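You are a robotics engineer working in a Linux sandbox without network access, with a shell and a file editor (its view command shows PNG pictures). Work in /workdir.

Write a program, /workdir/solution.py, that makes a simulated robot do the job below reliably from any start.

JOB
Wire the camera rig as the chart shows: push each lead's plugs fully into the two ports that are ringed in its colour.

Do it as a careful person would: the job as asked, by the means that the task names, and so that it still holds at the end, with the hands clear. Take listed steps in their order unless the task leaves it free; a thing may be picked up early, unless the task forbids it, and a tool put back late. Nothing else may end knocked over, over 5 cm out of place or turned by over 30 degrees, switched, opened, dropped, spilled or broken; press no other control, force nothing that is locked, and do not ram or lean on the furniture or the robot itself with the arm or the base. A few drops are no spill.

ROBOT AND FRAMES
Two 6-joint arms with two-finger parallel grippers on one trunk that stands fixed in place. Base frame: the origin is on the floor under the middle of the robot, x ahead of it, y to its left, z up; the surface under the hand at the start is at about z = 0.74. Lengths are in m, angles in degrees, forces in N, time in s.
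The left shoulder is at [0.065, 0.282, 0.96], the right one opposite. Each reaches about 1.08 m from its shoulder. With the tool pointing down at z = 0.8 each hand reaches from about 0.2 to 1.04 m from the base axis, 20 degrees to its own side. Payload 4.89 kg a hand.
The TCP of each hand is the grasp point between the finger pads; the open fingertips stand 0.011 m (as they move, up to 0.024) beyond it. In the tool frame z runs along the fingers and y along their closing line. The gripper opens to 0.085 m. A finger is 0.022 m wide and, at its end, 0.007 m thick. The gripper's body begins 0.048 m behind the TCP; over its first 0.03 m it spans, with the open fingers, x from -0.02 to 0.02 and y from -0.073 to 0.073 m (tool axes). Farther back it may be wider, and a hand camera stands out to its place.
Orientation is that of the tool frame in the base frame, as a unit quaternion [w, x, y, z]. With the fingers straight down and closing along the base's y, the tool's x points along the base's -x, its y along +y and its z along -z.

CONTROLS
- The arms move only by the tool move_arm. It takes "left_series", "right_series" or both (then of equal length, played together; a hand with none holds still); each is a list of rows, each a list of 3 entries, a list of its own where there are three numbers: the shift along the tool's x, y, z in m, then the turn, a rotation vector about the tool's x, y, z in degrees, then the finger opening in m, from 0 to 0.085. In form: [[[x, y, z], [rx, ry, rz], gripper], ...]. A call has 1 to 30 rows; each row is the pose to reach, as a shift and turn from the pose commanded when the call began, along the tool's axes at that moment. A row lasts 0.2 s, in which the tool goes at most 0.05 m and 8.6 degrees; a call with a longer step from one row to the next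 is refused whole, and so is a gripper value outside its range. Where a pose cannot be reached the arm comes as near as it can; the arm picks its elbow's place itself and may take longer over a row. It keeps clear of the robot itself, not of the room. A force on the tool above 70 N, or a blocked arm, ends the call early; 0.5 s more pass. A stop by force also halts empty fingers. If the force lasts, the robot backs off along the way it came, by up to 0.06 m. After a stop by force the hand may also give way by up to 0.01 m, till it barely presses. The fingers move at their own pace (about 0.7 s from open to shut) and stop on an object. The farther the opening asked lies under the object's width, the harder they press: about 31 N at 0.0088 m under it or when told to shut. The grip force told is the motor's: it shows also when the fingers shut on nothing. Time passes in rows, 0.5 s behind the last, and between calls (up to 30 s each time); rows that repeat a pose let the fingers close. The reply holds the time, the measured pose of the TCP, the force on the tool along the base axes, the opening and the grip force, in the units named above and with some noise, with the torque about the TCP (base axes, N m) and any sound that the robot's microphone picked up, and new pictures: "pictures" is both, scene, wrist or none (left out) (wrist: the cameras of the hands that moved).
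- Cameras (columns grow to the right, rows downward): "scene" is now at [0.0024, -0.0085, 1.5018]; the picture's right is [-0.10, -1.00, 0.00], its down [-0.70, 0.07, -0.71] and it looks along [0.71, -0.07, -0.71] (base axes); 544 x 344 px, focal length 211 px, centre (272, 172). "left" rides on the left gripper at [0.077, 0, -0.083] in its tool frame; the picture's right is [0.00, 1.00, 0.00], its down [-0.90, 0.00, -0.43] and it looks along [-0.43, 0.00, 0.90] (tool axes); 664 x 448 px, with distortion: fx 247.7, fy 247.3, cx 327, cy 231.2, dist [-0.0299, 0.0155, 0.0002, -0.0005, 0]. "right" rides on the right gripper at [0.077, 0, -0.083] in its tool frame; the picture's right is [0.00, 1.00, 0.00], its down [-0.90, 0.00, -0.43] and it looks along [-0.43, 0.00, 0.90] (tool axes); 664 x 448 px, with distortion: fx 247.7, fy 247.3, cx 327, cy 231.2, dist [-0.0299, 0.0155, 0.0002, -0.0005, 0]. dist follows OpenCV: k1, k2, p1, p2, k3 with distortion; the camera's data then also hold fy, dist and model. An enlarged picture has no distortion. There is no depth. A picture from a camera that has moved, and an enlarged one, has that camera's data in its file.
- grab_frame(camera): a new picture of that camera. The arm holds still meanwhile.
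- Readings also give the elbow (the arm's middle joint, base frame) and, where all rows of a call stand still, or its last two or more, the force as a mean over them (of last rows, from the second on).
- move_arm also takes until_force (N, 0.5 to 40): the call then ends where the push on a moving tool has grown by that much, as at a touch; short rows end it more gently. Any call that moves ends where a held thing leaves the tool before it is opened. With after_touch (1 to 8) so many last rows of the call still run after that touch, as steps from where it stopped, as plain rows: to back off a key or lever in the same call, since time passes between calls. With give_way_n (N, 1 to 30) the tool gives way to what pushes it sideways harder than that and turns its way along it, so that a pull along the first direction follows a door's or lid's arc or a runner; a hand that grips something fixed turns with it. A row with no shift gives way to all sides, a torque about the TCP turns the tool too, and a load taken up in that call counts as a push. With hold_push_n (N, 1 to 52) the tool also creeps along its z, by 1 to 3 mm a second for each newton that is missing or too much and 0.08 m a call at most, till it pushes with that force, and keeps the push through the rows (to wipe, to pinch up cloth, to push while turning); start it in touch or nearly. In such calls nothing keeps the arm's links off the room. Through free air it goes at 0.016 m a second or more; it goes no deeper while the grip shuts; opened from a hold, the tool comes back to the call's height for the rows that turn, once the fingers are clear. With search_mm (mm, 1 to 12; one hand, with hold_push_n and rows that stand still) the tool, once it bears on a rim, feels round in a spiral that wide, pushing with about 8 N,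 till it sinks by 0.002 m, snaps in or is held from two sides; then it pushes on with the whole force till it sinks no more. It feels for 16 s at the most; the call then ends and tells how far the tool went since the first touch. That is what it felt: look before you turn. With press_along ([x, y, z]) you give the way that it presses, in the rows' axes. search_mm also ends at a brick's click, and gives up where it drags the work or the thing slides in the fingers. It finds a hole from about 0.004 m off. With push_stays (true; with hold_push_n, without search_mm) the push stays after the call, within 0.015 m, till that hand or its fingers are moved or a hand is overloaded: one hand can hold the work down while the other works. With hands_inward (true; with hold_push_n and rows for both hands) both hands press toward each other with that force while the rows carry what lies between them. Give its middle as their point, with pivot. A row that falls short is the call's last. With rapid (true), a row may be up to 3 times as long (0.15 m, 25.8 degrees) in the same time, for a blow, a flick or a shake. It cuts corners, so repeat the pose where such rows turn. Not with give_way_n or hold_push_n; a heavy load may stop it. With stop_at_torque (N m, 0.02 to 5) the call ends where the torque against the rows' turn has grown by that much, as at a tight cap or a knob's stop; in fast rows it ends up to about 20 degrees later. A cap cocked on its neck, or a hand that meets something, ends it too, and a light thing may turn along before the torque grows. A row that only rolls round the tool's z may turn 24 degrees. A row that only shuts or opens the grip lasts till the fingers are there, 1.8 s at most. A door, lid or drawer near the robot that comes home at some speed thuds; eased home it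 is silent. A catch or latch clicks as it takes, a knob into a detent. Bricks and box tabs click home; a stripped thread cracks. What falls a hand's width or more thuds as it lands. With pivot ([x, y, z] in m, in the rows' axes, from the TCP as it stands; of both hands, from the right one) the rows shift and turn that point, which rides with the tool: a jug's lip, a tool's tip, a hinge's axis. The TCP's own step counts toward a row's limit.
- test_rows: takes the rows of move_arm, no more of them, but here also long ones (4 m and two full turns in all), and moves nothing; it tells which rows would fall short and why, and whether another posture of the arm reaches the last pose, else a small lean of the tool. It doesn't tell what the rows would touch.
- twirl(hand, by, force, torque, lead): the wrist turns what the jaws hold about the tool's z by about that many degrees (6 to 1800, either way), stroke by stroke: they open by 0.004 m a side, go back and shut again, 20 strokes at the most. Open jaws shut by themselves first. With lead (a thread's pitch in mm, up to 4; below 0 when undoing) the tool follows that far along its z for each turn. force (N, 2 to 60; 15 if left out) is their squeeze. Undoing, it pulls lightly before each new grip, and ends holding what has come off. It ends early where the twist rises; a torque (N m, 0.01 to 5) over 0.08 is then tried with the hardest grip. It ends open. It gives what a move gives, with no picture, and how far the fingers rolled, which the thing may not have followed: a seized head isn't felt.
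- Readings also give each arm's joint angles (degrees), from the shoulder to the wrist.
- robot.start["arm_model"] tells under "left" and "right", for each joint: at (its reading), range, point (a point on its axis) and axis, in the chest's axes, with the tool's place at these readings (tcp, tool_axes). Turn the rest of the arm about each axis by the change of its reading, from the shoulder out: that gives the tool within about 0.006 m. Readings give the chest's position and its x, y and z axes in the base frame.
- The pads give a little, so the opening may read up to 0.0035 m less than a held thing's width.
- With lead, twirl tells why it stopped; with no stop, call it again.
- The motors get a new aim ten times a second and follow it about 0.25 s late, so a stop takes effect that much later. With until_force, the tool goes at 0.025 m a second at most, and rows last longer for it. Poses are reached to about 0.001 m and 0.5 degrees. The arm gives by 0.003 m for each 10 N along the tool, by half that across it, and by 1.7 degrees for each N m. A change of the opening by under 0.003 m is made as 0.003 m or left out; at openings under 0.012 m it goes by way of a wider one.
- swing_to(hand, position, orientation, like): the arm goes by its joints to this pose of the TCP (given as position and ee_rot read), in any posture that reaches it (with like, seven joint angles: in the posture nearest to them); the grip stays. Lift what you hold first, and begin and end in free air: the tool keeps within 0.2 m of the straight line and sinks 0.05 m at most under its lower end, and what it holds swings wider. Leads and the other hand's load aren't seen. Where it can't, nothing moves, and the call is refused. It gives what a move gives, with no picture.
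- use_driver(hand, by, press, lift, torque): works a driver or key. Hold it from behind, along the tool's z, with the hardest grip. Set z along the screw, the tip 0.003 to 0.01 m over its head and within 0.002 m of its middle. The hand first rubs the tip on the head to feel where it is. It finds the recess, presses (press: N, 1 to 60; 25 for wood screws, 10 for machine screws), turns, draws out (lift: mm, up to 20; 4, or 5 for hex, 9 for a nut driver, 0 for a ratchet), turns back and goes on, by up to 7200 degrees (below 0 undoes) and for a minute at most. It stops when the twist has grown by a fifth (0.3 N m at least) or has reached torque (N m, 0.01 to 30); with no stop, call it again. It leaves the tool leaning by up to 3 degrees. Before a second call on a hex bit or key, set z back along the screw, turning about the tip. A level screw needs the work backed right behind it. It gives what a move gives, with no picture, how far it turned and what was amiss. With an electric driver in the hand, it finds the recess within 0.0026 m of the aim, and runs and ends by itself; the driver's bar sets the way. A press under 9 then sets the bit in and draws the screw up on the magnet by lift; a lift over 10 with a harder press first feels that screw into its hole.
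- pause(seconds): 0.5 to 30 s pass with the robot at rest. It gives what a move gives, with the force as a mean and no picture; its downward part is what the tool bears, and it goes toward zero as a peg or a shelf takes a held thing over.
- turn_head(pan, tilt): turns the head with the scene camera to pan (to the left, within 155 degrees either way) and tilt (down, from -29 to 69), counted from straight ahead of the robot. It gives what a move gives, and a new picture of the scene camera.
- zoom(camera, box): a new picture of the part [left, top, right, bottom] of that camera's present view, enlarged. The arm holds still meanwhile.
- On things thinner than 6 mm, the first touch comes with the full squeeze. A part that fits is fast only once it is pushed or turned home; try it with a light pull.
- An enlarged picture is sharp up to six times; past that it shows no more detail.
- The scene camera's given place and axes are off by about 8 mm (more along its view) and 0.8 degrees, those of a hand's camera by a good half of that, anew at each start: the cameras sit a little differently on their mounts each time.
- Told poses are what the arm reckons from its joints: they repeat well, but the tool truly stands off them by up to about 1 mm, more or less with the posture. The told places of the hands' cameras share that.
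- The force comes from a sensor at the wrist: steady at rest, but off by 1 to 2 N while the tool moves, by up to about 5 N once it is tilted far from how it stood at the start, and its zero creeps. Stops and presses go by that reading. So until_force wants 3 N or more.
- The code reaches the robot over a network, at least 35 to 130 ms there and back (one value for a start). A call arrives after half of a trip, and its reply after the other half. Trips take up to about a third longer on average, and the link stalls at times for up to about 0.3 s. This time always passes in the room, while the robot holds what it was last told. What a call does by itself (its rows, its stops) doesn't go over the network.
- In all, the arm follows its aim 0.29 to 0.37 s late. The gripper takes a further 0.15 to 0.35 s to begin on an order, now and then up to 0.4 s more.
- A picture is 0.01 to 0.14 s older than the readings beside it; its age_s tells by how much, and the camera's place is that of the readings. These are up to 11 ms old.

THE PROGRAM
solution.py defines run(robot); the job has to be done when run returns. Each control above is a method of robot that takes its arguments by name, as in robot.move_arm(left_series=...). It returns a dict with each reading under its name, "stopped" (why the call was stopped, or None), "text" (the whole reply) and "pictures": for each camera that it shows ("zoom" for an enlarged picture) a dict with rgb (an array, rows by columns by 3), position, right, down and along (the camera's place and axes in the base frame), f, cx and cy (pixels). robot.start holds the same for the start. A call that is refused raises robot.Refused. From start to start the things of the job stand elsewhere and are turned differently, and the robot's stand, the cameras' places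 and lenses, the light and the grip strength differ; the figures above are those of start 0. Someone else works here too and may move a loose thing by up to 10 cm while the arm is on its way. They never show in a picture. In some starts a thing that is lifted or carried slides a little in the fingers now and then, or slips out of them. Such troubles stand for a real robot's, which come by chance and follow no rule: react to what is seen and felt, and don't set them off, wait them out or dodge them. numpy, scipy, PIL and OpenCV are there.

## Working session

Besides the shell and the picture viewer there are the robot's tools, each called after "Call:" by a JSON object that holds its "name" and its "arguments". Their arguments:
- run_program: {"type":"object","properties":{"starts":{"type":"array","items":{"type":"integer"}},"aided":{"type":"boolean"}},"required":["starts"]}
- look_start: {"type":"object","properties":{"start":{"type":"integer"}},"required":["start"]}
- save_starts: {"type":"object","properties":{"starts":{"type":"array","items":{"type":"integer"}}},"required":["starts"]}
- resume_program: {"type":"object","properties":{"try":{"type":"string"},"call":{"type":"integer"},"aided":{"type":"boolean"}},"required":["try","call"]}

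Start 0 reads:
clock: 0.0
left_position: [0.5917, 0.3058, 1.0018]
left_ee_rot: [0.0, 0.0, 1.0, 0.0]
left_wrist_force: [0.0, 0.0, 0.0]
left_wrist_torque: [0.0, 0.0, 0.0]
left_finger_gap: 0.0851
left_grasp_force: 0.0
left_joint angles: [-2.1, 8.1, 0.0, 102.4, 110.5, 90.0, -2.1]
left_elbow: [0.12, 0.4151, 1.3811]
right_position: [0.5692, -0.2272, 1.0747]
right_ee_rot: [0.0, 0.0, 1.0, 0.0]
right_wrist_force: [0.0, 0.0, 0.0]
right_wrist_torque: [0.0, 0.0, 0.0]
right_finger_gap: 0.0851
right_grasp_force: 0.1
right_joint angles: [6.5, 5.6, 0.0, 94.2, 99.8, 90.0, 6.5]
right_elbow: [0.0999, -0.4083, 1.383]
chest position: [0.0001, 0.0001, 0.9599]
chest axes: [[1.0, 0.0, 0.0], [0.0, 1.0, 0.0], [0.0, 0.0, 1.0]]
head pan, tilt: [-5.5, 44.9]
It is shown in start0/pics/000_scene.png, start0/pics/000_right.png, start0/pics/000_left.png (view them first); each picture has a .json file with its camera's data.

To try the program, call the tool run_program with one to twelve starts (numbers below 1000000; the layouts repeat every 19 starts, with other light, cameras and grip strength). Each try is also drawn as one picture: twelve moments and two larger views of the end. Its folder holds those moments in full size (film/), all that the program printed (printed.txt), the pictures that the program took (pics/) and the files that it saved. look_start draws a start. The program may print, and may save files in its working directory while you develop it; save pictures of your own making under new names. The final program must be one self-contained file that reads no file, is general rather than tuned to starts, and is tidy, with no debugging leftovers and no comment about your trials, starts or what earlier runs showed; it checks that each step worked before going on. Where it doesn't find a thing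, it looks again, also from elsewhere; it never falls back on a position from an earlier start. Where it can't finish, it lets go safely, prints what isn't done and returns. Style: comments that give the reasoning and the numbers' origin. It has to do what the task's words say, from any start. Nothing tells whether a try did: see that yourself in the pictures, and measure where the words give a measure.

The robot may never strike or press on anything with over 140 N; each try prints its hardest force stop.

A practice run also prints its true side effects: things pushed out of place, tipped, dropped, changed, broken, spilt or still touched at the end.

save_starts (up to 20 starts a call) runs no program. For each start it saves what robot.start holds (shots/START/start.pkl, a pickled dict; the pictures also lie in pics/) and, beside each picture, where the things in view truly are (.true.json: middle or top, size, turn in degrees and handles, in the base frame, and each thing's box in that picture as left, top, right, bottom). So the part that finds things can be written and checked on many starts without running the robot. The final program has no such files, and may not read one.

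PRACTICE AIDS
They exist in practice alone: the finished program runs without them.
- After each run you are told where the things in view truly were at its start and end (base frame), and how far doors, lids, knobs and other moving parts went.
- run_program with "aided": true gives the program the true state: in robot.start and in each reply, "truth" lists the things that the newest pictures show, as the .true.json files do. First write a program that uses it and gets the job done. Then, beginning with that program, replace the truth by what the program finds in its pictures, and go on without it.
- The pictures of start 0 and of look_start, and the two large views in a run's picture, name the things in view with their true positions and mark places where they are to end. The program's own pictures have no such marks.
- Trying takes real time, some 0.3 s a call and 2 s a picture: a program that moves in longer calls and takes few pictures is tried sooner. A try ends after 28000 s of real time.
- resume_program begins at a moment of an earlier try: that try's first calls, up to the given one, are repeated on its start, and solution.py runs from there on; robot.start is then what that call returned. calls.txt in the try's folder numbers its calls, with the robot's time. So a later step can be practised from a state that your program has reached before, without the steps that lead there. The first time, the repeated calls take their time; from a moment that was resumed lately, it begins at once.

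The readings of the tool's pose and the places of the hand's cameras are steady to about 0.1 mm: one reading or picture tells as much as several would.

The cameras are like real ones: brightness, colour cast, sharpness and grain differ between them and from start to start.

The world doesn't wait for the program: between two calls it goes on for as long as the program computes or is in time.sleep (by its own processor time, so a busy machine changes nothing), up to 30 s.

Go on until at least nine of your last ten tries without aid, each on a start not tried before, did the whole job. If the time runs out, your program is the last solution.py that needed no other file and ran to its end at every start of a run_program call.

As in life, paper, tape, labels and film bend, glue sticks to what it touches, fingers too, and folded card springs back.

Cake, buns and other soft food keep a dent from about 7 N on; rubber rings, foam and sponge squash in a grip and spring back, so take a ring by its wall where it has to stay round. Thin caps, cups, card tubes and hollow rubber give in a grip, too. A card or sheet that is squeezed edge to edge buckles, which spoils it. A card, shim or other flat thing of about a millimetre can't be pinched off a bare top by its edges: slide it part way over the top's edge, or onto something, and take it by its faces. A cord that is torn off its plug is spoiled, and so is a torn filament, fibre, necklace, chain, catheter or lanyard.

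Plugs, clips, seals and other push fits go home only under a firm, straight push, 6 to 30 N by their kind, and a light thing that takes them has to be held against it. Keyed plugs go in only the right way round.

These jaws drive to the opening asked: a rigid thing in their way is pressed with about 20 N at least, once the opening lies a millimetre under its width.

```bash
cd /workdir; ls -laR . | head -50; cat start0/pics/*.json; nproc; free -g; python3 -c "import cv2, scipy, numpy; print(cv2.__version__, scipy.__version__, numpy.__version__)"; pip list 2>/dev/null
```

```text
.:
total 16
drwxr-xr-x  4 agent agent 4096 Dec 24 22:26 .
drwxr-xr-x 22 root  root  4096 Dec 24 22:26 ..
drwxr-xr-x  2 agent agent 4096 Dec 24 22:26 pics
drwxr-xr-x  3 agent agent 4096 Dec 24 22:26 start0

./pics:
total 8
drwxr-xr-x 2 agent agent 4096 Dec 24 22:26 .
drwxr-xr-x 4 agent agent 4096 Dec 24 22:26 ..

./start0:
total 12
drwxr-xr-x 3 agent agent 4096 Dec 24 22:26 .
drwxr-xr-x 4 agent agent 4096 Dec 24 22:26 ..
drwxr-xr-x 2 agent agent 4096 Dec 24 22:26 pics

./start0/pics:
total 1016
drwxr-xr-x 2 agent agent   4096 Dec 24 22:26 .
drwxr-xr-x 3 agent agent   4096 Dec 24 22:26 ..
-rw-r--r-- 1 agent agent    275 Jan  1  1970 000_left.json
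-rw-r--r-- 1 agent agent 356496 Jan  1  1970 000_left.png
-rw-r--r-- 1 agent agent    270 Jan  1  1970 000_right.json
-rw-r--r-- 1 agent agent 364849 Jan  1  1970 000_right.png
-rw-r--r-- 1 agent agent    198 Jan  1  1970 000_scene.json
-rw-r--r-- 1 agent agent 287388 Jan  1  1970 000_scene.png
{"position": [0.5147, 0.3051, 1.0851], "right": [-0.0015, 1.0, -0.0002], "down": [0.9029, 0.0014, 0.4297], "along": [0.4297, 0.0005, -0.9029], "f": 247.7, "cx": 327.0, "cy": 231.2, "fy": 247.3, "dist": [-0.0299, 0.0155, 0.0002, -0.0005, 0], "model": "radial", "age_s": 0.029}{"position": [0.4932, -0.2266, 1.158], "right": [-0.0009, 1.0, 0.0005], "down": [0.9028, 0.0006, 0.43], "along": [0.43, 0.0008, -0.9028], "f": 247.7, "cx": 327.0, "cy": 231.2, "fy": 247.3, "dist": [-0.0299, 0.0155, 0.0002, -0.0005, 0], "model": "radial", "age_s": 0.046}{"position": [0.0024, -0.0085, 1.5018], "right": [-0.095, -0.9955, 0.0], "down": [-0.7023, 0.067, -0.7088], "along": [0.7055, -0.0674, -0.7055], "f": 210.7, "cx": 272.0, "cy": 172.0, "age_s": 0.033}2
               total        used        free      shared  buff/cache   available
Mem:               3           0           3           0           0           3
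Swap:              0           0           0
4.12.0 1.16.1 2.3.5
```

View /workdir/start0/pics/000_scene.png

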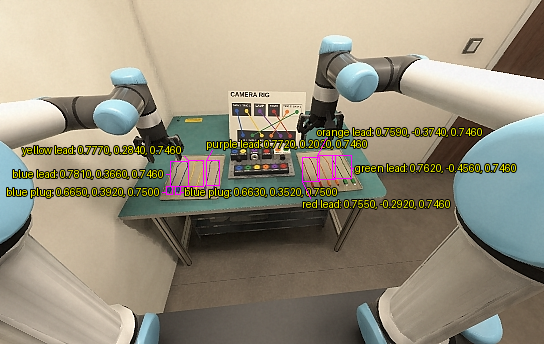

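View /workdir/start0/pics/000_right.png

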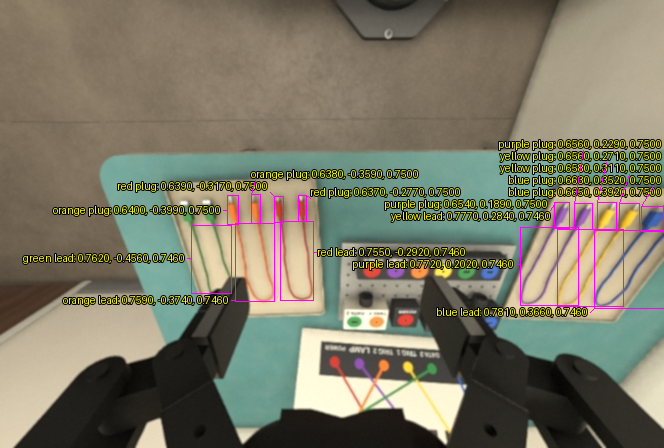

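View /workdir/start0/pics/000_left.png

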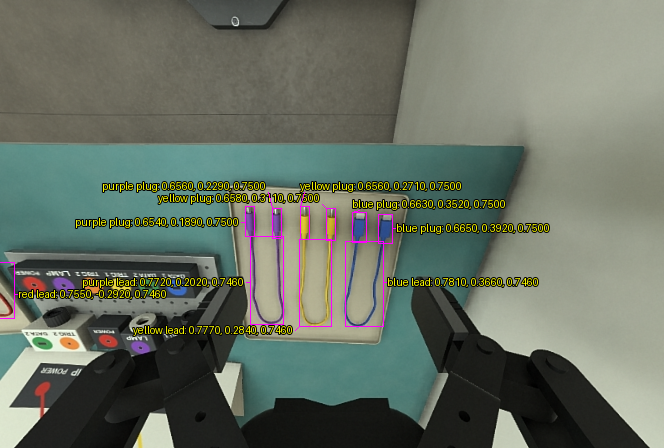

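Call:
{"name": "save_starts", "arguments": {"starts": [0,1,2,3,4,5,6,7,8,9,10,11,12,13,14,15,16,17,18]}}

```text
shots/0: start.pkl, pics/000_scene.true.json, pics/000_right.true.json, pics/000_left.true.json
shots/1: start.pkl, pics/000_scene.true.json, pics/000_right.true.json, pics/000_left.true.json
shots/2: start.pkl, pics/000_scene.true.json, pics/000_right.true.json, pics/000_left.true.json
shots/3: start.pkl, pics/000_scene.true.json, pics/000_right.true.json, pics/000_left.true.json
shots/4: start.pkl, pics/000_scene.true.json, pics/000_right.true.json, pics/000_left.true.json
shots/5: start.pkl, pics/000_scene.true.json, pics/000_right.true.json, pics/000_left.true.json
shots/6: start.pkl, pics/000_scene.true.json, pics/000_right.true.json, pics/000_left.true.json
shots/7: start.pkl, pics/000_scene.true.json, pics/000_right.true.json, pics/000_left.true.json
shots/8: start.pkl, pics/000_scene.true.json, pics/000_right.true.json, pics/000_left.true.json
shots/9: start.pkl, pics/000_scene.true.json, pics/000_right.true.json, pics/000_left.true.json
shots/10: start.pkl, pics/000_scene.true.json, pics/000_right.true.json, pics/000_left.true.json
shots/11: start.pkl, pics/000_scene.true.json, pics/000_right.true.json, pics/000_left.true.json
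shots/12: start.pkl, pics/000_scene.true.json, pics/000_right.true.json, pics/000_left.true.json
shots/13: start.pkl, pics/000_scene.true.json, pics/000_right.true.json, pics/000_left.true.json
shots/14: start.pkl, pics/000_scene.true.json, pics/000_right.true.json, pics/000_left.true.json
shots/15: start.pkl, pics/000_scene.true.json, pics/000_right.true.json, pics/000_left.true.json
shots/16: start.pkl, pics/000_scene.true.json, pics/000_right.true.json, pics/000_left.true.json
shots/17: start.pkl, pics/000_scene.true.json, pics/000_right.true.json, pics/000_left.true.json
shots/18: start.pkl, pics/000_scene.true.json, pics/000_right.true.json, pics/000_left.true.json
```

Call:
{"name": "look_start", "arguments": {"start": 1}}

```text
clock: 0.0
left_position: [0.601, 0.2892, 1.0383]
left_ee_rot: [0.0, 0.0, 1.0, 0.0]
left_wrist_force: [0.0, 0.0, 0.0]
left_wrist_torque: [0.0, 0.0, 0.0]
left_finger_gap: 0.0852
left_grasp_force: 0.0
left_joint angles: [-0.4, 8.3, 0.0, 96.5, 104.8, 90.0, -0.4]
left_elbow: [0.1211, 0.413, 1.381]
right_position: [0.4972, -0.259, 1.0889]
right_ee_rot: [0.0, 0.0, 1.0, 0.0]
right_wrist_force: [0.0, 0.0, 0.0]
right_wrist_torque: [0.0, 0.0, 0.0]
right_finger_gap: 0.0852
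right_grasp_force: 0.1
right_joint angles: [3.5, -5.7, 0.0, 103.3, 97.7, 90.0, 3.5]
right_elbow: [0.017, -0.4159, 1.383]
chest position: [0.0003, -0.0001, 0.9602]
chest axes: [[1.0, 0.0, 0.0], [0.0, 1.0, 0.0], [0.0, 0.0, 1.0]]
head pan, tilt: [-2.2, 47.2]
pictures: runs/002_start1/pics/000_scene.png, runs/002_start1/pics/000_right.png, runs/002_start1/pics/000_left.png
```

```bash
cd /workdir; ls -R shots/0 runs; cat shots/0/pics/000_scene.true.json; echo; cat shots/0/pics/000_left.true.json; python3 -c "
import pickle
s=pickle.load(open('shots/0/start.pkl','rb'))
for k,v in s.items():
    if k=='pictures':
        for c,p in v.items(): print(c,{a:(b if a!='rgb' else b.shape) for a,b in p.items()})
    else: print(k,':',v)
"
```

```text
runs:
002_start1

runs/002_start1:
pics

runs/002_start1/pics:
000_left.json
000_left.png
000_right.json
000_right.png
000_scene.json
000_scene.png

shots/0:
pics
start.pkl

shots/0/pics:
000_left.json
000_left.png
000_left.true.json
000_right.json
000_right.png
000_right.true.json
000_scene.json
000_scene.png
000_scene.true.json
{"time_s": 0.0, "things": [{"name": "blue lead", "centre": [0.781, 0.366, 0.746], "corners": [[0.684, 0.351, 0.75], [0.859, 0.348, 0.746], [0.862, 0.376, 0.746], [0.686, 0.391, 0.75]], "top_z": 0.75, "box": [170, 161, 188, 186]}, {"name": "blue plug", "centre": [0.665, 0.392, 0.75], "size": [0.016, 0.012, 0.047], "yaw": -93.0, "tilt": 90, "foot_top_z": [0.744, 0.756], "box": [166, 186, 172, 194]}, {"name": "blue plug", "centre": [0.663, 0.352, 0.75], "size": [0.016, 0.012, 0.047], "yaw": -93.0, "tilt": 90, "foot_top_z": [0.744, 0.756], "box": [175, 186, 180, 194]}, {"name": "yellow lead", "centre": [0.777, 0.284, 0.746], "corners": [[0.68, 0.269, 0.75], [0.859, 0.269, 0.746], [0.86, 0.297, 0.746], [0.682, 0.309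, 0.75]], "top_z": 0.75, "box": [188, 160, 203, 186]}, {"name": "yellow plug", "centre": [0.658, 0.311, 0.75], "size": [0.012, 0.012, 0.052], "yaw": -93.0, "tilt": 90, "foot_top_z": [0.744, 0.756]}, {"name": "yellow plug", "centre": [0.656, 0.271, 0.75], "size": [0.012, 0.012, 0.052], "yaw": -93.0, "tilt": 90, "foot_top_z": [0.744, 0.756]}, {"name": "purple lead", "centre": [0.772, 0.202, 0.746], "corners": [[0.675, 0.187, 0.75], [0.854, 0.187, 0.746], [0.856, 0.215, 0.746], [0.677, 0.227, 0.75]], "top_z": 0.75, "box": [206, 160, 219, 185]}, {"name": "purple plug", "centre": [0.656, 0.229, 0.75], "size": [0.012, 0.012, 0.048], "yaw": -93.0, "tilt": 90, "foot_top_z": [0.744, 0.756]}, {"name": "purple plug", "centre": [0.654, 0.189, 0.75], "size": [0.012, 0.012, 0.048], "yaw": -93.0, "tilt": 90, "foot_top_z": [0.744, 0.756]}, {"name": "red lead", "centre": [0.755, -0.292, 0.746], "corners": [[0.659, -0.276, 0.75], [0.66, -0.316, 0.75], [0.836, -0.303, 0.746], [0.838, -0.272, 0.746]], "top_z": 0.75, "box": [302, 157, 319, 181]}, {"name": "red plug", "centre": [0.637, -0.277, 0.75], "size": [0.012, 0.012, 0.048], "yaw": -88.0, "tilt": 90, "foot_top_z": [0.744, 0.756]}, {"name": "red plug", "centre": [0.639, -0.317, 0.75], "size": [0.012, 0.012, 0.048], "yaw": -88.0, "tilt": 90, "foot_top_z": [0.744, 0.756]}, {"name": "orange lead", "centre": [0.759, -0.374, 0.746], "corners": [[0.662, -0.358, 0.75], [0.664, -0.398, 0.75], [0.842, -0.382, 0.746], [0.841, -0.354, 0.746]], "top_z": 0.75, "box": [317, 155, 335, 179]}, {"name": "orange plug", "centre": [0.638, -0.359, 0.75], "size": [0.012, 0.012, 0.052], "yaw": -88.0, "tilt": 90, "foot_top_z": [0.744, 0.756]}, {"name": "orange plug", "centre": [0.64, -0.399, 0.75], "size": [0.012, 0.012, 0.052], "yaw": -88.0, "tilt": 90, "foot_top_z":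 [0.744, 0.756]}, {"name": "green lead", "centre": [0.762, -0.456, 0.746], "corners": [[0.665, -0.44, 0.75], [0.667, -0.48, 0.75], [0.84, -0.472, 0.746], [0.841, -0.439, 0.746]], "top_z": 0.75, "box": [332, 155, 351, 178]}]}
{"time_s": 0.0, "things": [{"name": "blue lead", "centre": [0.781, 0.366, 0.746], "corners": [[0.684, 0.351, 0.75], [0.859, 0.348, 0.746], [0.862, 0.376, 0.746], [0.686, 0.391, 0.75]], "top_z": 0.75, "box": [345, 241, 383, 326]}, {"name": "blue plug", "centre": [0.665, 0.392, 0.75], "size": [0.016, 0.012, 0.047], "yaw": -93.0, "tilt": 90, "foot_top_z": [0.744, 0.756], "box": [378, 214, 392, 243]}, {"name": "blue plug", "centre": [0.663, 0.352, 0.75], "size": [0.016, 0.012, 0.047], "yaw": -93.0, "tilt": 90, "foot_top_z": [0.744, 0.756], "box": [352, 212, 366, 242]}, {"name": "yellow lead", "centre": [0.777, 0.284, 0.746], "corners": [[0.68, 0.269, 0.75], [0.859, 0.269, 0.746], [0.86, 0.297, 0.746], [0.682, 0.309, 0.75]], "top_z": 0.75, "box": [299, 239, 331, 326]}, {"name": "yellow plug", "centre": [0.658, 0.311, 0.75], "size": [0.012, 0.012, 0.052], "yaw": -93.0, "tilt": 90, "foot_top_z": [0.744, 0.756], "box": [326, 208, 335, 240]}, {"name": "yellow plug", "centre": [0.656, 0.271, 0.75], "size": [0.012, 0.012, 0.052], "yaw": -93.0, "tilt": 90, "foot_top_z": [0.744, 0.756], "box": [300, 206, 309, 239]}, {"name": "purple lead", "centre": [0.772, 0.202, 0.746], "corners": [[0.675, 0.187, 0.75], [0.854, 0.187, 0.746], [0.856, 0.215, 0.746], [0.677, 0.227, 0.75]], "top_z": 0.75, "box": [250, 236, 283, 324]}, {"name": "purple plug", "centre": [0.656, 0.229, 0.75], "size": [0.012, 0.012, 0.048], "yaw": -93.0, "tilt": 90, "foot_top_z": [0.744, 0.756], "box": [272, 208, 281, 238]}, {"name": "purple plug", "centre": [0.654, 0.189, 0.75], "size": [0.012, 0.012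, 0.048], "yaw": -93.0, "tilt": 90, "foot_top_z": [0.744, 0.756], "box": [245, 206, 254, 236]}, {"name": "red lead", "centre": [0.755, -0.292, 0.746], "corners": [[0.659, -0.276, 0.75], [0.66, -0.316, 0.75], [0.836, -0.303, 0.746], [0.838, -0.272, 0.746]], "top_z": 0.75, "box": [-25, 262, 14, 318]}, {"name": "red plug", "centre": [0.637, -0.277, 0.75], "size": [0.012, 0.012, 0.048], "yaw": -88.0, "tilt": 90, "foot_top_z": [0.744, 0.756]}, {"name": "red plug", "centre": [0.639, -0.317, 0.75], "size": [0.012, 0.012, 0.048], "yaw": -88.0, "tilt": 90, "foot_top_z": [0.744, 0.756]}, {"name": "orange lead", "centre": [0.759, -0.374, 0.746], "corners": [[0.662, -0.358, 0.75], [0.664, -0.398, 0.75], [0.842, -0.382, 0.746], [0.841, -0.354, 0.746]], "top_z": 0.75}, {"name": "orange plug", "centre": [0.638, -0.359, 0.75], "size": [0.012, 0.012, 0.052], "yaw": -88.0, "tilt": 90, "foot_top_z": [0.744, 0.756]}, {"name": "orange plug", "centre": [0.64, -0.399, 0.75], "size": [0.012, 0.012, 0.052], "yaw": -88.0, "tilt": 90, "foot_top_z": [0.744, 0.756]}, {"name": "green lead", "centre": [0.762, -0.456, 0.746], "corners": [[0.665, -0.44, 0.75], [0.667, -0.48, 0.75], [0.84, -0.472, 0.746], [0.841, -0.439, 0.746]], "top_z": 0.75}]}stopped : None
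text : clock: 0.0
left_position: [0.5917, 0.3058, 1.0018]
left_ee_rot: [0.0, 0.0, 1.0, 0.0]
left_wrist_force: [0.0, 0.0, 0.0]
left_wrist_torque: [0.0, 0.0, 0.0]
left_finger_gap: 0.0851
left_grasp_force: 0.0
left_joint angles: [-2.1, 8.1, 0.0, 102.4, 110.5, 90.0, -2.1]
left_elbow: [0.12, 0.4151, 1.3811]
right_position: [0.5692, -0.2272, 1.0747]
right_ee_rot: [0.0, 0.0, 1.0, 0.0]
right_wrist_force: [0.0, 0.0, 0.0]
right_wrist_torque: [0.0, 0.0, 0.0]
right_finger_gap: 0.0851
right_grasp_force: 0.1
right_joint angles: [6.5, 5.6, 0.0, 94.2, 99.8, 90.0, 6.5]
right_elbow: [0.0999, -0.4083, 1.383]
chest position: [0.0001, 0.0001, 0.9599]
chest axes: [[1.0, 0.0, 0.0], [0.0, 1.0, 0.0], [0.0, 0.0, 1.0]]
head pan, tilt: [-5.5, 44.9]
clock : 0.0
left_position : [0.5917, 0.3058, 1.0018]
left_ee_rot : [0.0, 0.0, 1.0, 0.0]
left_wrist_force : [0.0, 0.0, 0.0]
left_wrist_torque : [0.0, 0.0, 0.0]
left_finger_gap : 0.0851
left_grasp_force : 0.0
left_joint angles : [-2.1, 8.1, 0.0, 102.4, 110.5, 90.0, -2.1]
left_elbow : [0.12, 0.4151, 1.3811]
right_position : [0.5692, -0.2272, 1.0747]
right_ee_rot : [0.0, 0.0, 1.0, 0.0]
right_wrist_force : [0.0, 0.0, 0.0]
right_wrist_torque : [0.0, 0.0, 0.0]
right_finger_gap : 0.0851
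right_grasp_force : 0.1
right_joint angles : [6.5, 5.6, 0.0, 94.2, 99.8, 90.0, 6.5]
right_elbow : [0.0999, -0.4083, 1.383]
chest position : [0.0001, 0.0001, 0.9599]
chest axes : [[1.0, 0.0, 0.0], [0.0, 1.0, 0.0], [0.0, 0.0, 1.0]]
head pan, tilt : [-5.5, 44.9]
scene {'position': array([ 0.0024, -0.0085,  1.5018]), 'right': array([-0.095 , -0.9955,  0.    ]), 'down': array([-0.7023,  0.067 , -0.7088]), 'along': array([ 0.7055, -0.0674, -0.7055]), 'f': 210.7, 'cx': 272.0, 'cy': 172.0, 'age_s': 0.033, 'rgb': (344, 544, 3)}
right {'position': array([ 0.4932, -0.2266,  1.158 ]), 'right': array([-9.e-04,  1.e+00,  5.e-04]), 'down': array([9.028e-01, 6.000e-04, 4.300e-01]), 'along': array([ 4.300e-01,  8.000e-04, -9.028e-01]), 'f': 247.7, 'cx': 327.0, 'cy': 231.2, 'fy': 247.3, 'dist': array([-0.0299,  0.0155,  0.0002, -0.0005,  0.    ]), 'model': 'radial', 'age_s': 0.046, 'rgb': (448, 664, 3)}
left {'position': array([0.5147, 0.3051, 1.0851]), 'right': array([-1.5e-03,  1.0e+00, -2.0e-04]), 'down': array([0.9029, 0.0014, 0.4297]), 'along': array([ 4.297e-01,  5.000e-04, -9.029e-01]), 'f': 247.7, 'cx': 327.0, 'cy': 231.2, 'fy': 247.3, 'dist': array([-0.0299,  0.0155,  0.0002, -0.0005,  0.    ]), 'model': 'radial', 'age_s': 0.029, 'rgb': (448, 664, 3)}
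arm_model : {'left': {'at': [-2.14, 8.07, 0.0, 102.38, 110.47, 89.98, -2.12], 'range': [[-170.0, 170.0], [-95.0, 112.0], [0.0, 0.0], [2.0, 164.0], [-66.0, 273.0], [-170.0, 170.0], [-175.0, 175.0]], 'point': [[0.06, 0.42, 0.0], [0.0652, 0.2821, 0.0], [0.0652, 0.2821, 0.0], [0.1199, 0.4152, 0.4208], [0.4869, 0.4289, 0.2838], [0.4917, 0.302, 0.2838], [0.5916, 0.3057, 0.1838]], 'axis': [[0.0, 0.0, -1.0], [-0.0373, 0.9993, 0.0], [0.0, 0.0, 0.0], [-0.0373, 0.9993, 0.0], [0.0373, -0.9993, 0.0], [0.9993, 0.0373, 0.0003], [-0.0004, 0.0004, 1.0]], 'slides': [False, False, False, False, False, False, False], 'tcp': [0.5917, 0.3057, 0.0418], 'tool_axes': [[-1.0, -0.0003, -0.0004], [-0.0003, 1.0, -0.0004], [0.0004, -0.0004, -1.0]]}, 'right': {'at': [6.48, 5.55, 0.0, 94.2, 99.78, 90.0, 6.49], 'range': [[-170.0, 170.0], [-95.0, 112.0], [0.0, 0.0], [2.0, 164.0], [-66.0, 273.0], [-170.0, 170.0], [-175.0, 175.0]], 'point': [[0.06, -0.42, 0.0], [0.0444, -0.2829, 0.0], [0.0444, -0.2829, 0.0], [0.1001, -0.4084, 0.423], [0.4839, -0.3648, 0.3566], [0.4696, -0.2386, 0.3566], [0.569, -0.2273, 0.2566]], 'axis': [[0.0, 0.0, 1.0], [-0.1129, 0.9936, 0.0], [0.0, 0.0, 0.0], [-0.1129, 0.9936, 0.0], [0.1129, -0.9936, 0.0], [-0.9936, -0.1129, -0.0004], [0.0004, 0.0001, -1.0]], 'slides': [False, False, False, False, False, False, False], 'tcp': [0.5691, -0.2273, 0.1146], 'tool_axes': [[-1.0, 0.0002, -0.0004], [0.0002, 1.0, 0.0001], [0.0004, 0.0001, -1.0]]}}
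```

View /workdir/runs/002_start1/pics/000_scene.png

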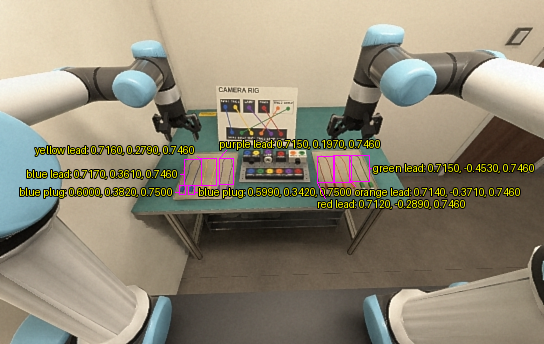

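```bash
cd /workdir; cat > solution.py <<'EOF'
import numpy as np, pickle
from PIL import Image
from scipy.spatial.transform import Rotation as Rot
def run(robot):
    print(robot.start.keys())
    print(robot.start.get('truth'))
    r=robot.zoom(camera='scene', box=[215,80,325,185])
    print(r['text'])
    print({k:v for k,v in r['pictures']['zoom'].items() if k!='rgb'}, r['pictures']['zoom']['rgb'].shape)
    r=robot.zoom(camera='left', box=[230,180,410,300])
    print({k:v for k,v in r['pictures']['zoom'].items() if k!='rgb'}, r['pictures']['zoom']['rgb'].shape)
    r=robot.swing_to(hand='right', position=[0.70,-0.03,0.95], orientation=[0,0,1,0])
    print(r['text'])
    r=robot.grab_frame(camera='right')
    print(r.get('truth'))
    r=robot.zoom(camera='right', box=[180,100,480,350])
    r=robot.zoom(camera='right', box=[220,120,330,200])
    r=robot.zoom(camera='right', box=[330,120,440,200])
    r=robot.zoom(camera='right', box=[220,200,330,280])
    r=robot.zoom(camera='right', box=[330,200,440,280])
    r=robot.swing_to(hand='right', position=[0.66,-0.38,0.86], orientation=[0,0,1,0])
    r=robot.grab_frame(camera='right')
    r=robot.zoom(camera='right', box=[180,100,480,300])
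    r=robot.swing_to(hand='left', position=[0.66,0.29,0.86], orientation=[0,0,1,0])
    r=robot.grab_frame(camera='left')
    r=robot.zoom(camera='left', box=[180,100,480,300])
    r=robot.zoom(camera='scene', box=[215,80,325,185])
EOF
```

```text
(no output)
```

Call:
{"name": "run_program", "arguments": {"starts": [0], "aided": true}}

```text
start 0: the program ran to its end; ended at 6 s after 16 calls; force stops 0; side effects: none; picture: runs/003_start0/film.png
truly, at the start (base frame, m): blue lead middle [0.781, 0.366, 0.746]; blue plug middle [0.665, 0.392, 0.75], turned -93.0 degrees; blue plug middle [0.663, 0.352, 0.75], turned -93.0 degrees; yellow lead middle [0.777, 0.284, 0.746]; yellow plug middle [0.658, 0.311, 0.75], turned -93.0 degrees; yellow plug middle [0.656, 0.271, 0.75], turned -93.0 degrees; purple lead middle [0.772, 0.202, 0.746]; purple plug middle [0.656, 0.229, 0.75], turned -93.0 degrees; purple plug middle [0.654, 0.189, 0.75], turned -93.0 degrees; red lead middle [0.755, -0.292, 0.746]; red plug middle [0.637, -0.277, 0.75], turned -88.0 degrees; red plug middle [0.639, -0.317, 0.75], turned -88.0 degrees; orange lead middle [0.759, -0.374, 0.746]; orange plug middle [0.638, -0.359, 0.75], turned -88.0 degrees; orange plug middle [0.64, -0.399, 0.75], turned -88.0 degrees; green lead middle [0.762, -0.456, 0.746]
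truly, at the end (base frame, m): blue lead middle [0.781, 0.366, 0.746]; blue plug middle [0.665, 0.392, 0.75], turned -93.0 degrees; blue plug middle [0.663, 0.352, 0.75], turned -93.0 degrees; yellow lead middle [0.777, 0.284, 0.746]; yellow plug middle [0.658, 0.311, 0.75], turned -93.0 degrees; yellow plug middle [0.656, 0.271, 0.75], turned -93.0 degrees; purple lead middle [0.772, 0.202, 0.746]; purple plug middle [0.656, 0.229, 0.75], turned -93.0 degrees; purple plug middle [0.654, 0.189, 0.75], turned -93.0 degrees; red lead middle [0.755, -0.292, 0.746]; red plug middle [0.637, -0.277, 0.75], turned -88.0 degrees; red plug middle [0.639, -0.317, 0.75], turned -88.0 degrees; orange lead middle [0.759, -0.374, 0.746]; orange plug middle [0.638, -0.359, 0.75], turned -88.0 degrees; orange plug middle [0.64, -0.399, 0.75], turned -88.0 degrees; green lead middle [0.762, -0.456, 0.746]
 44.9]
[{'name': 'blue lead', 'centre': [0.781, 0.366, 0.746], 'corners': [[0.684, 0.351, 0.75], [0.859, 0.348, 0.746], [0.862, 0.376, 0.746], [0.686, 0.391, 0.75]], 'top_z': 0.75}, {'name': 'blue plug', 'centre': [0.665, 0.392, 0.75], 'size': [0.016, 0.012, 0.047], 'yaw': -93.0, 'tilt': 90, 'foot_top_z': [0.744, 0.756]}, {'name': 'blue plug', 'centre': [0.663, 0.352, 0.75], 'size': [0.016, 0.012, 0.047], 'yaw': -93.0, 'tilt': 90, 'foot_top_z': [0.744, 0.756]}, {'name': 'yellow lead', 'centre': [0.777, 0.284, 0.746], 'corners': [[0.68, 0.269, 0.75], [0.859, 0.269, 0.746], [0.86, 0.297, 0.746], [0.682, 0.309, 0.75]], 'top_z': 0.75}, {'name': 'yellow plug', 'centre': [0.658, 0.311, 0.75], 'size': [0.012, 0.012, 0.052], 'yaw': -93.0, 'tilt': 90, 'foot_top_z': [0.744, 0.756]}, {'name': 'yellow plug', 'centre': [0.656, 0.271, 0.75], 'size': [0.012, 0.012, 0.052], 'yaw': -93.0, 'tilt': 90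, 'foot_top_z': [0.744, 0.756]}, {'name': 'purple lead', 'centre': [0.772, 0.202, 0.746], 'corners': [[0.675, 0.187, 0.75], [0.854, 0.187, 0.746], [0.856, 0.215, 0.746], [0.677, 0.227, 0.75]], 'top_z': 0.75}, {'name': 'purple plug', 'centre': [0.656, 0.229, 0.75], 'size': [0.012, 0.012, 0.048], 'yaw': -93.0, 'tilt': 90, 'foot_top_z': [0.744, 0.756]}, {'name': 'purple plug', 'centre': [0.654, 0.189, 0.75], 'size': [0.012, 0.012, 0.048], 'yaw': -93.0, 'tilt': 90, 'foot_top_z': [0.744, 0.756]}, {'name': 'red lead', 'centre': [0.755, -0.292, 0.746], 'corners': [[0.659, -0.276, 0.75], [0.66, -0.316, 0.75], [0.836, -0.303, 0.746], [0.838, -0.272, 0.746]], 'top_z': 0.75}, {'name': 'red plug', 'centre': [0.637, -0.277, 0.75], 'size': [0.012, 0.012, 0.048], 'yaw': -88.0, 'tilt': 90, 'foot_top_z': [0.744, 0.756]}, {'name': 'red plug', 'centre': [0.639, -0.317, 0.75], 'size': [0.012, 0.012, 0.048], 'yaw': -88.0, 'tilt': 90, 'foot_top_z': [0.744, 0.756]}, {'name': 'orange lead', 'centre': [0.759, -0.374, 0.746], 'corners': [[0.662, -0.358, 0.75], [0.664, -0.398, 0.75], [0.842, -0.382, 0.746], [0.841, -0.354, 0.746]], 'top_z': 0.75}, {'name': 'orange plug', 'centre': [0.638, -0.359, 0.75], 'size': [0.012, 0.012, 0.052], 'yaw': -88.0, 'tilt': 90, 'foot_top_z': [0.744, 0.756]}, {'name': 'orange plug', 'centre': [0.64, -0.399, 0.75], 'size': [0.012, 0.012, 0.052], 'yaw': -88.0, 'tilt': 90, 'foot_top_z': [0.744, 0.756]}, {'name': 'green lead', 'centre': [0.762, -0.456, 0.746], 'corners': [[0.665, -0.44, 0.75], [0.667, -0.48, 0.75], [0.84, -0.472, 0.746], [0.841, -0.439, 0.746]], 'top_z': 0.75}]
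```

```bash
cd /workdir; ls runs/003_start0 runs/003_start0/*/; cut -c1-400 runs/003_start0/printed.txt | head -40; cat runs/003_start0/calls.txt
```

```text
runs/003_start0:
calls.txt
film
film.png
pics
printed.txt
solution.py

runs/003_start0/film/:
00_0s.png
01_0s.png
02_0s.png
03_6s.png
04_6s.png
05_6s.png
06_6s.png
07_6s.png
08_6s.png
09_6s.png
10_6s.png
11_6s.png

runs/003_start0/pics/:
000_left.json
000_left.png
000_right.json
000_right.png
000_scene.json
000_scene.png
001_zoom.json
001_zoom.png
002_zoom.json
002_zoom.png
004_right.json
004_right.png
005_zoom.json
005_zoom.png
006_zoom.json
006_zoom.png
007_zoom.json
007_zoom.png
008_zoom.json
008_zoom.png
009_zoom.json
009_zoom.png
011_right.json
011_right.png
012_zoom.json
012_zoom.png
015_left.json
015_left.png
016_zoom.json
016_zoom.png
017_zoom.json
017_zoom.png
dict_keys(['stopped', 'text', 'clock', 'left_position', 'left_ee_rot', 'left_wrist_force', 'left_wrist_torque', 'left_finger_gap', 'left_grasp_force', 'left_joint angles', 'left_elbow', 'right_position', 'right_ee_rot', 'right_wrist_force', 'right_wrist_torque', 'right_finger_gap', 'right_grasp_force', 'right_joint angles', 'right_elbow', 'chest position', 'chest axes', 'head pan, tilt', 'truth', 
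[{'name': 'blue lead', 'centre': [0.781, 0.366, 0.746], 'corners': [[0.684, 0.351, 0.75], [0.859, 0.348, 0.746], [0.862, 0.376, 0.746], [0.686, 0.391, 0.75]], 'top_z': 0.75}, {'name': 'blue plug', 'centre': [0.665, 0.392, 0.75], 'size': [0.016, 0.012, 0.047], 'yaw': -93.0, 'tilt': 90, 'foot_top_z': [0.744, 0.756]}, {'name': 'blue plug', 'centre': [0.663, 0.352, 0.75], 'size': [0.016, 0.012, 0.047]
3.28 times; it has an f, cx and cy of its own
{'position': array([ 0.0024, -0.0085,  1.5018]), 'right': array([-0.095 , -0.9955,  0.    ]), 'down': array([-0.7023,  0.067 , -0.7087]), 'along': array([ 0.7055, -0.0674, -0.7055]), 'f': 690.5, 'cx': 278.6, 'cy': 301.4, 'age_s': 0.033} (344, 544, 3)
{'position': array([0.5147, 0.3051, 1.0851]), 'right': array([-1.4e-03,  1.0e+00, -5.0e-04]), 'down': array([0.9029, 0.0015, 0.4297]), 'along': array([ 4.297e-01,  2.000e-04, -9.029e-01]), 'f': 908.7, 'cx': 357.8, 'cy': 190.8, 'age_s': 0.039} (447, 664, 3)
clock: 1.7
left_position: [0.5916, 0.3062, 1.0015]
left_ee_rot: [0.0, -0.001, 1.0, 0.0]
left_wrist_force: [-0.3, -0.5, 0.5]
left_wrist_torque: [0.04, -0.02, 0.0]
left_finger_gap: 0.0851
left_grasp_force: 0.1
left_joint angles: [-2.2, 8.1, 0.0, 102.4, 110.5, 90.0, -2.1]
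left_elbow: [0.12, 0.4151, 1.3811]
right_position: [0.6995, -0.0291, 0.9492]
right_ee_rot: [-0.002, -0.001, 1.0, -0.002]
right_wrist_force: [-0.6, 0.6, 0.4]
right_wrist_torque: [-0.08, -0.09, 0.01]
right_finger_gap: 0.0851
right_grasp_force: 0.0
right_joint angles: [21.2, 37.8, 0.0, 67.6, 105.2, 90.1, 21.1]
right_elbow: [0.3009, -0.3191, 1.2961]
chest position: [0.0001, 0.0003, 0.9599]
chest axes: [[1.0, 0.0003, 0.0], [-0.0003, 1.0, -0.0002], [0.0, 0.0002, 1.0]]
head pan, tilt: [-5.5, 44.9]
[{'name': 'blue lead', 'centre': [0.781, 0.366, 0.746], 'corners': [[0.684, 0.351, 0.75], [0.859, 0.348, 0.746], [0.862, 0.376, 0.746], [0.686, 0.391, 0.75]], 'top_z': 0.75}, {'name': 'blue plug', 'centre': [0.665, 0.392, 0.75], 'size': [0.016, 0.012, 0.047], 'yaw': -93.0, 'tilt': 90, 'foot_top_z': [0.744, 0.756]}, {'name': 'blue plug', 'centre': [0.663, 0.352, 0.75], 'size': [0.016, 0.012, 0.047]
1 0.1 s zoom
2 0.2 s zoom
3 1.7 s swing_to
4 1.9 s grab_frame
5 2.0 s zoom
6 2.1 s zoom
7 2.2 s zoom
8 2.3 s zoom
9 2.5 s zoom
10 4.2 s swing_to
11 4.3 s grab_frame
12 4.4 s zoom
13 5.7 s swing_to
14 5.8 s grab_frame
15 5.9 s zoom
16 6.0 s zoom
```

View /workdir/runs/003_start0/film.png

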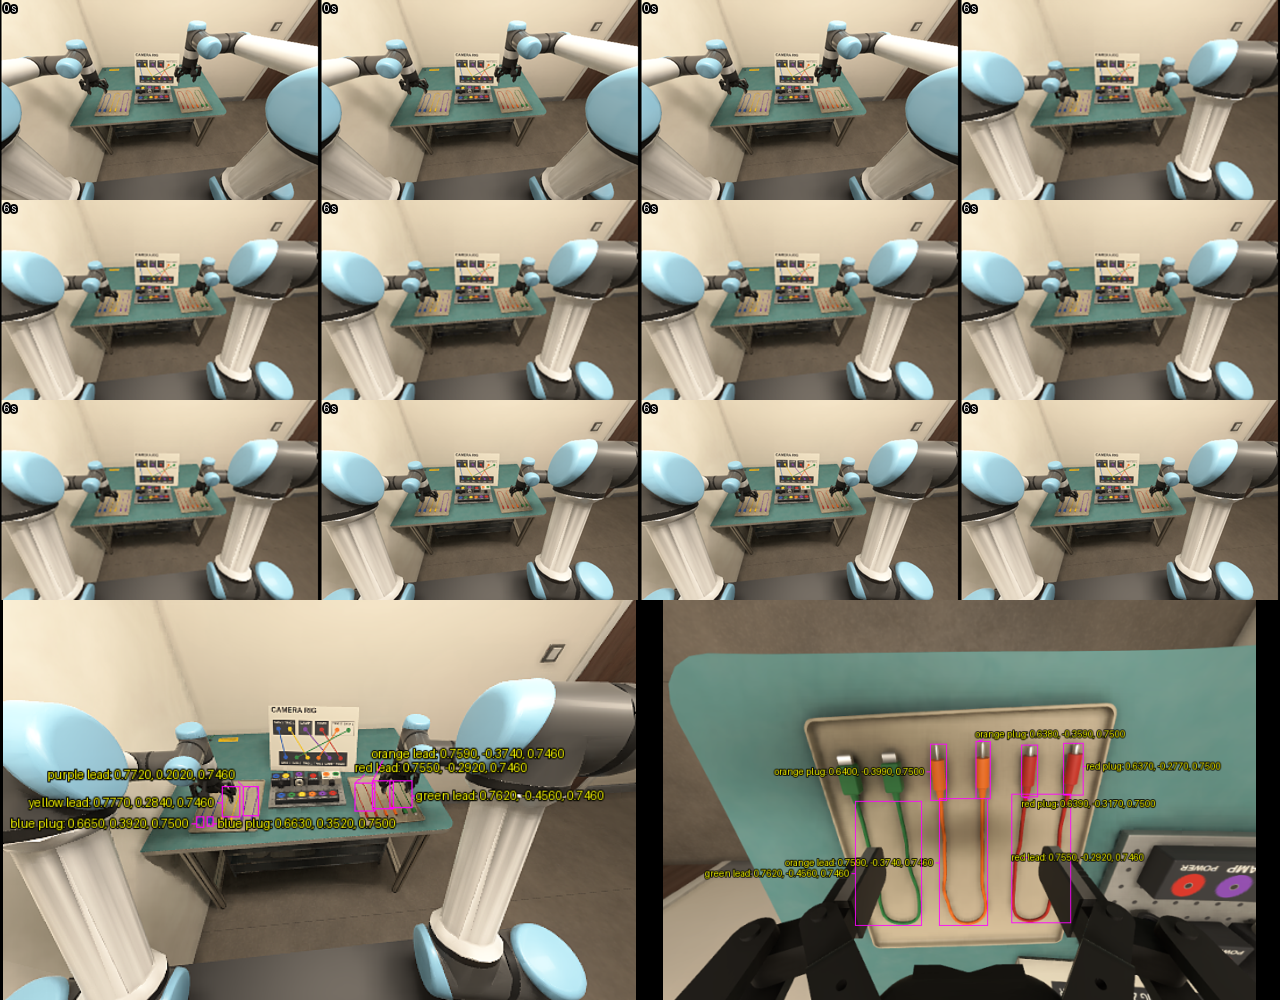

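View /workdir/runs/003_start0/pics/001_zoom.png

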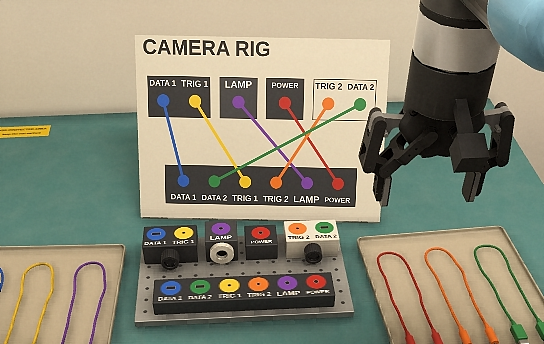

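View /workdir/runs/003_start0/pics/004_right.png

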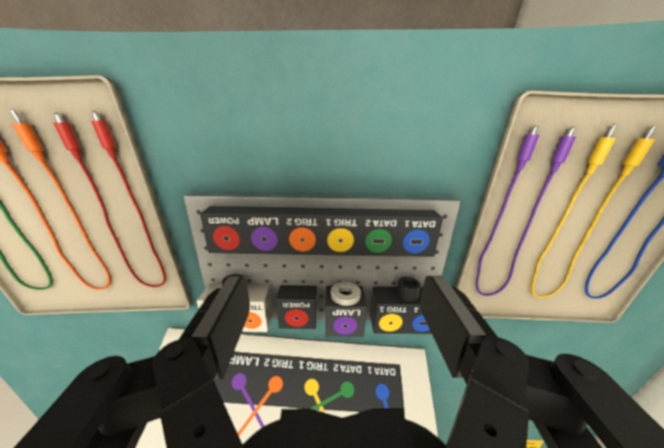

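View /workdir/runs/003_start0/pics/005_zoom.png

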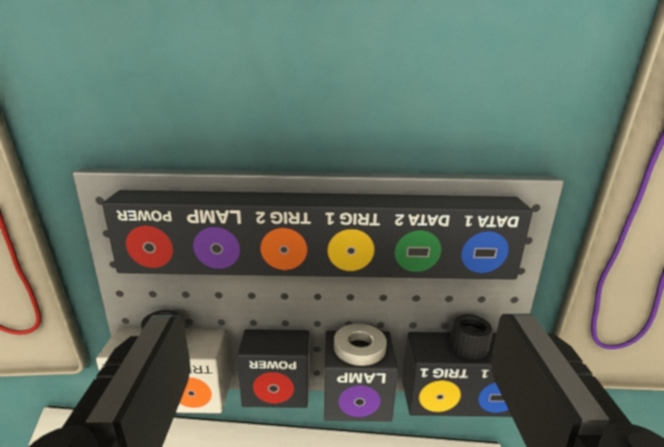

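View /workdir/runs/003_start0/pics/012_zoom.png

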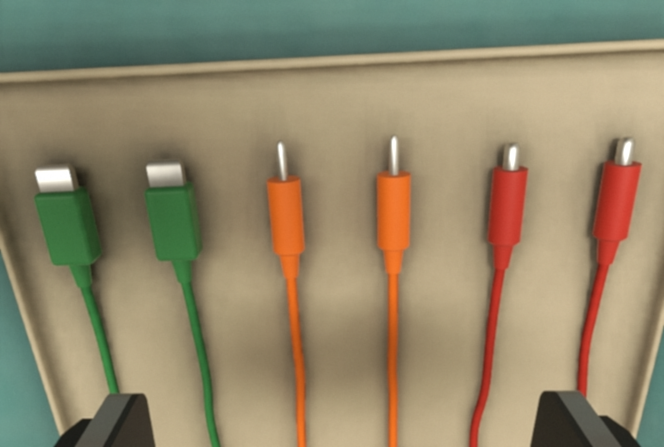

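View /workdir/runs/003_start0/pics/016_zoom.png

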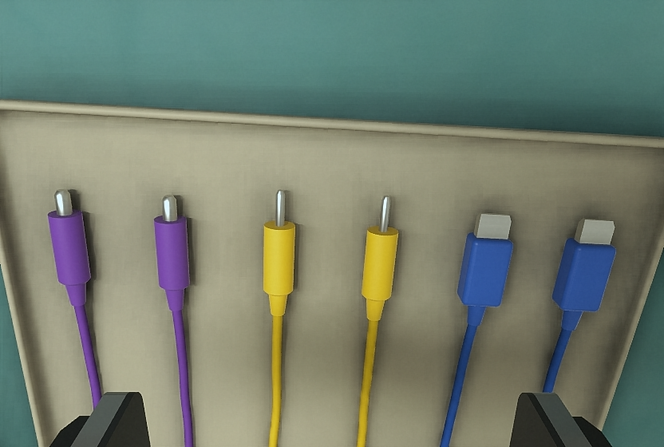

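```bash
cd /workdir; mkdir -p dev; cat > dev/mont.py <<'EOF'
import sys
from PIL import Image
def mont(files,out,cols=2,scale=1.0,crop=None):
    ims=[Image.open(f).convert('RGB') for f in files]
    if crop: ims=[i.crop(crop) for i in ims]
    if scale!=1: ims=[i.resize((int(i.width*scale),int(i.height*scale)),Image.LANCZOS) for i in ims]
    w=max(i.width for i in ims);h=max(i.height for i in ims)
    rows=(len(ims)+cols-1)//cols
    M=Image.new('RGB',(w*cols,h*rows))
    for k,i in enumerate(ims): M.paste(i,((k%cols)*w,(k//cols)*h))
    M.save(out)
if __name__=='__main__':
    mont(sys.argv[4:],sys.argv[1],int(sys.argv[2]),float(sys.argv[3]))
EOF
python3 dev/mont.py dev/m1.png 2 1 runs/003_start0/pics/00{6,7,8,9}_zoom.png
python3 -c "
import sys; sys.path.insert(0,'dev')
from mont import mont
mont([f'shots/{i}/pics/000_scene.png' for i in range(19)],'dev/m2.png',4,1.5,(150,70,400,220))
"
python3 - <<'EOF'
import json
for i in range(19):
    T={}
    for c in ('scene','left','right'):
        for t in json.load(open(f'/workdir/shots/{i}/pics/000_{c}.true.json'))['things']:
            T[(t['name'],tuple(t['centre']))]=t
    print(i,[ (k[0].split()[0],k[1][:2],t.get('yaw')) for k,t in T.items() if 'plug' in k[0]][::2], set(k[0] for k in T if 'plug' not in k[0] and 'lead' not in k[0]), set(t['centre'][2] for t in T.values()))
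EOF
```

```text
0 [('blue', (0.665, 0.392), -93.0), ('yellow', (0.658, 0.311), -93.0), ('purple', (0.656, 0.229), -93.0), ('red', (0.637, -0.277), -88.0), ('orange', (0.638, -0.359), -88.0)] set() {0.746, 0.75}
1 [('blue', (0.6, 0.382), -91.0), ('yellow', (0.596, 0.3), -91.0), ('purple', (0.598, 0.218), -91.0), ('red', (0.594, -0.271), -89.0), ('orange', (0.593, -0.353), -89.0)] set() {0.746, 0.75}
2 [('blue', (0.692, 0.475), -86.0), ('yellow', (0.695, 0.393), -86.0), ('purple', (0.703, 0.311), -86.0), ('red', (0.705, -0.18), -90.0), ('orange', (0.703, -0.262), -90.0)] set() {0.746, 0.75}
3 [('blue', (0.691, 0.449), -91.0), ('yellow', (0.688, 0.367), -91.0), ('purple', (0.689, 0.285), -91.0), ('red', (0.686, -0.224), -94.0), ('orange', (0.679, -0.306), -94.0)] set() {0.746, 0.75}
4 [('blue', (0.598, 0.391), -93.0), ('yellow', (0.591, 0.309), -93.0), ('purple', (0.588, 0.227), -93.0), ('red', (0.585, -0.281), -90.0), ('orange', (0.582, -0.363), -90.0)] set() {0.746, 0.75}
5 [('blue', (0.64, 0.483), -86.0), ('yellow', (0.644, 0.401), -86.0), ('purple', (0.653, 0.319), -86.0), ('red', (0.665, -0.17), -92.0), ('orange', (0.659, -0.252), -92.0)] set() {0.746, 0.75}
6 [('blue', (0.56, 0.523), -91.0), ('yellow', (0.556, 0.441), -91.0), ('purple', (0.558, 0.359), -91.0), ('red', (0.534, -0.124), -91.0), ('orange', (0.531, -0.206), -91.0)] set() {0.746, 0.75}
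7 [('blue', (0.639, 0.395), -90.0), ('yellow', (0.637, 0.313), -90.0), ('purple', (0.639, 0.231), -90.0), ('red', (0.644, -0.273), -88.0), ('orange', (0.646, -0.355), -88.0)] set() {0.746, 0.75}
8 [('blue', (0.674, 0.485), -87.0), ('yellow', (0.675, 0.403), -87.0), ('purple', (0.681, 0.321), -87.0), ('red', (0.694, -0.171), -87.0), ('orange', (0.696, -0.253), -87.0)] set() {0.746, 0.75}
9 [('blue', (0.694, 0.446), -87.0), ('yellow', (0.696, 0.364), -87.0), ('purple', (0.702, 0.282), -87.0), ('red', (0.694, -0.236), -90.0), ('orange', (0.692, -0.318), -90.0)] set() {0.746, 0.75}
10 [('blue', (0.582, 0.4), -89.0), ('yellow', (0.582, 0.318), -89.0), ('purple', (0.585, 0.236), -89.0), ('red', (0.599, -0.273), -90.0), ('orange', (0.597, -0.355), -90.0)] set() {0.746, 0.75}
11 [('blue', (0.632, 0.383), -89.0), ('yellow', (0.631, 0.301), -89.0), ('purple', (0.635, 0.219), -89.0), ('red', (0.66, -0.28), -90.0), ('orange', (0.658, -0.362), -90.0)] set() {0.746, 0.75}
12 [('blue', (0.641, 0.531), -88.0), ('yellow', (0.642, 0.449), -88.0), ('purple', (0.647, 0.367), -88.0), ('red', (0.641, -0.13), -87.0), ('orange', (0.643, -0.212), -87.0)] set() {0.746, 0.75}
13 [('blue', (0.597, 0.394), -91.0), ('yellow', (0.592, 0.312), -91.0), ('purple', (0.593, 0.23), -91.0), ('red', (0.593, -0.273), -91.0), ('orange', (0.589, -0.355), -91.0)] set() {0.746, 0.75}
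14 [('blue', (0.586, 0.423), -87.0), ('yellow', (0.588, 0.341), -87.0), ('purple', (0.594, 0.26), -87.0), ('red', (0.599, -0.223), -90.0), ('orange', (0.597, -0.305), -90.0)] set() {0.746, 0.75}
15 [('blue', (0.632, 0.496), -89.0), ('yellow', (0.63, 0.414), -89.0), ('purple', (0.634, 0.332), -89.0), ('red', (0.648, -0.172), -86.0), ('orange', (0.651, -0.254), -86.0)] set() {0.746, 0.75}
16 [('blue', (0.583, 0.442), -87.0), ('yellow', (0.585, 0.36), -87.0), ('purple', (0.592, 0.278), -87.0), ('red', (0.589, -0.232), -89.0), ('orange', (0.588, -0.314), -89.0)] set() {0.746, 0.75}
17 [('blue', (0.576, 0.423), -82.0), ('yellow', (0.584, 0.341), -82.0), ('purple', (0.597, 0.26), -82.0), ('red', (0.594, -0.224), -95.0), ('orange', (0.585, -0.306), -95.0)] set() {0.746, 0.75}
18 [('blue', (0.71, 0.477), -90.0), ('yellow', (0.708, 0.395), -90.0), ('purple', (0.711, 0.313), -90.0), ('red', (0.693, -0.168), -89.0), ('orange', (0.693, -0.25), -89.0)] set() {0.746, 0.75}
```

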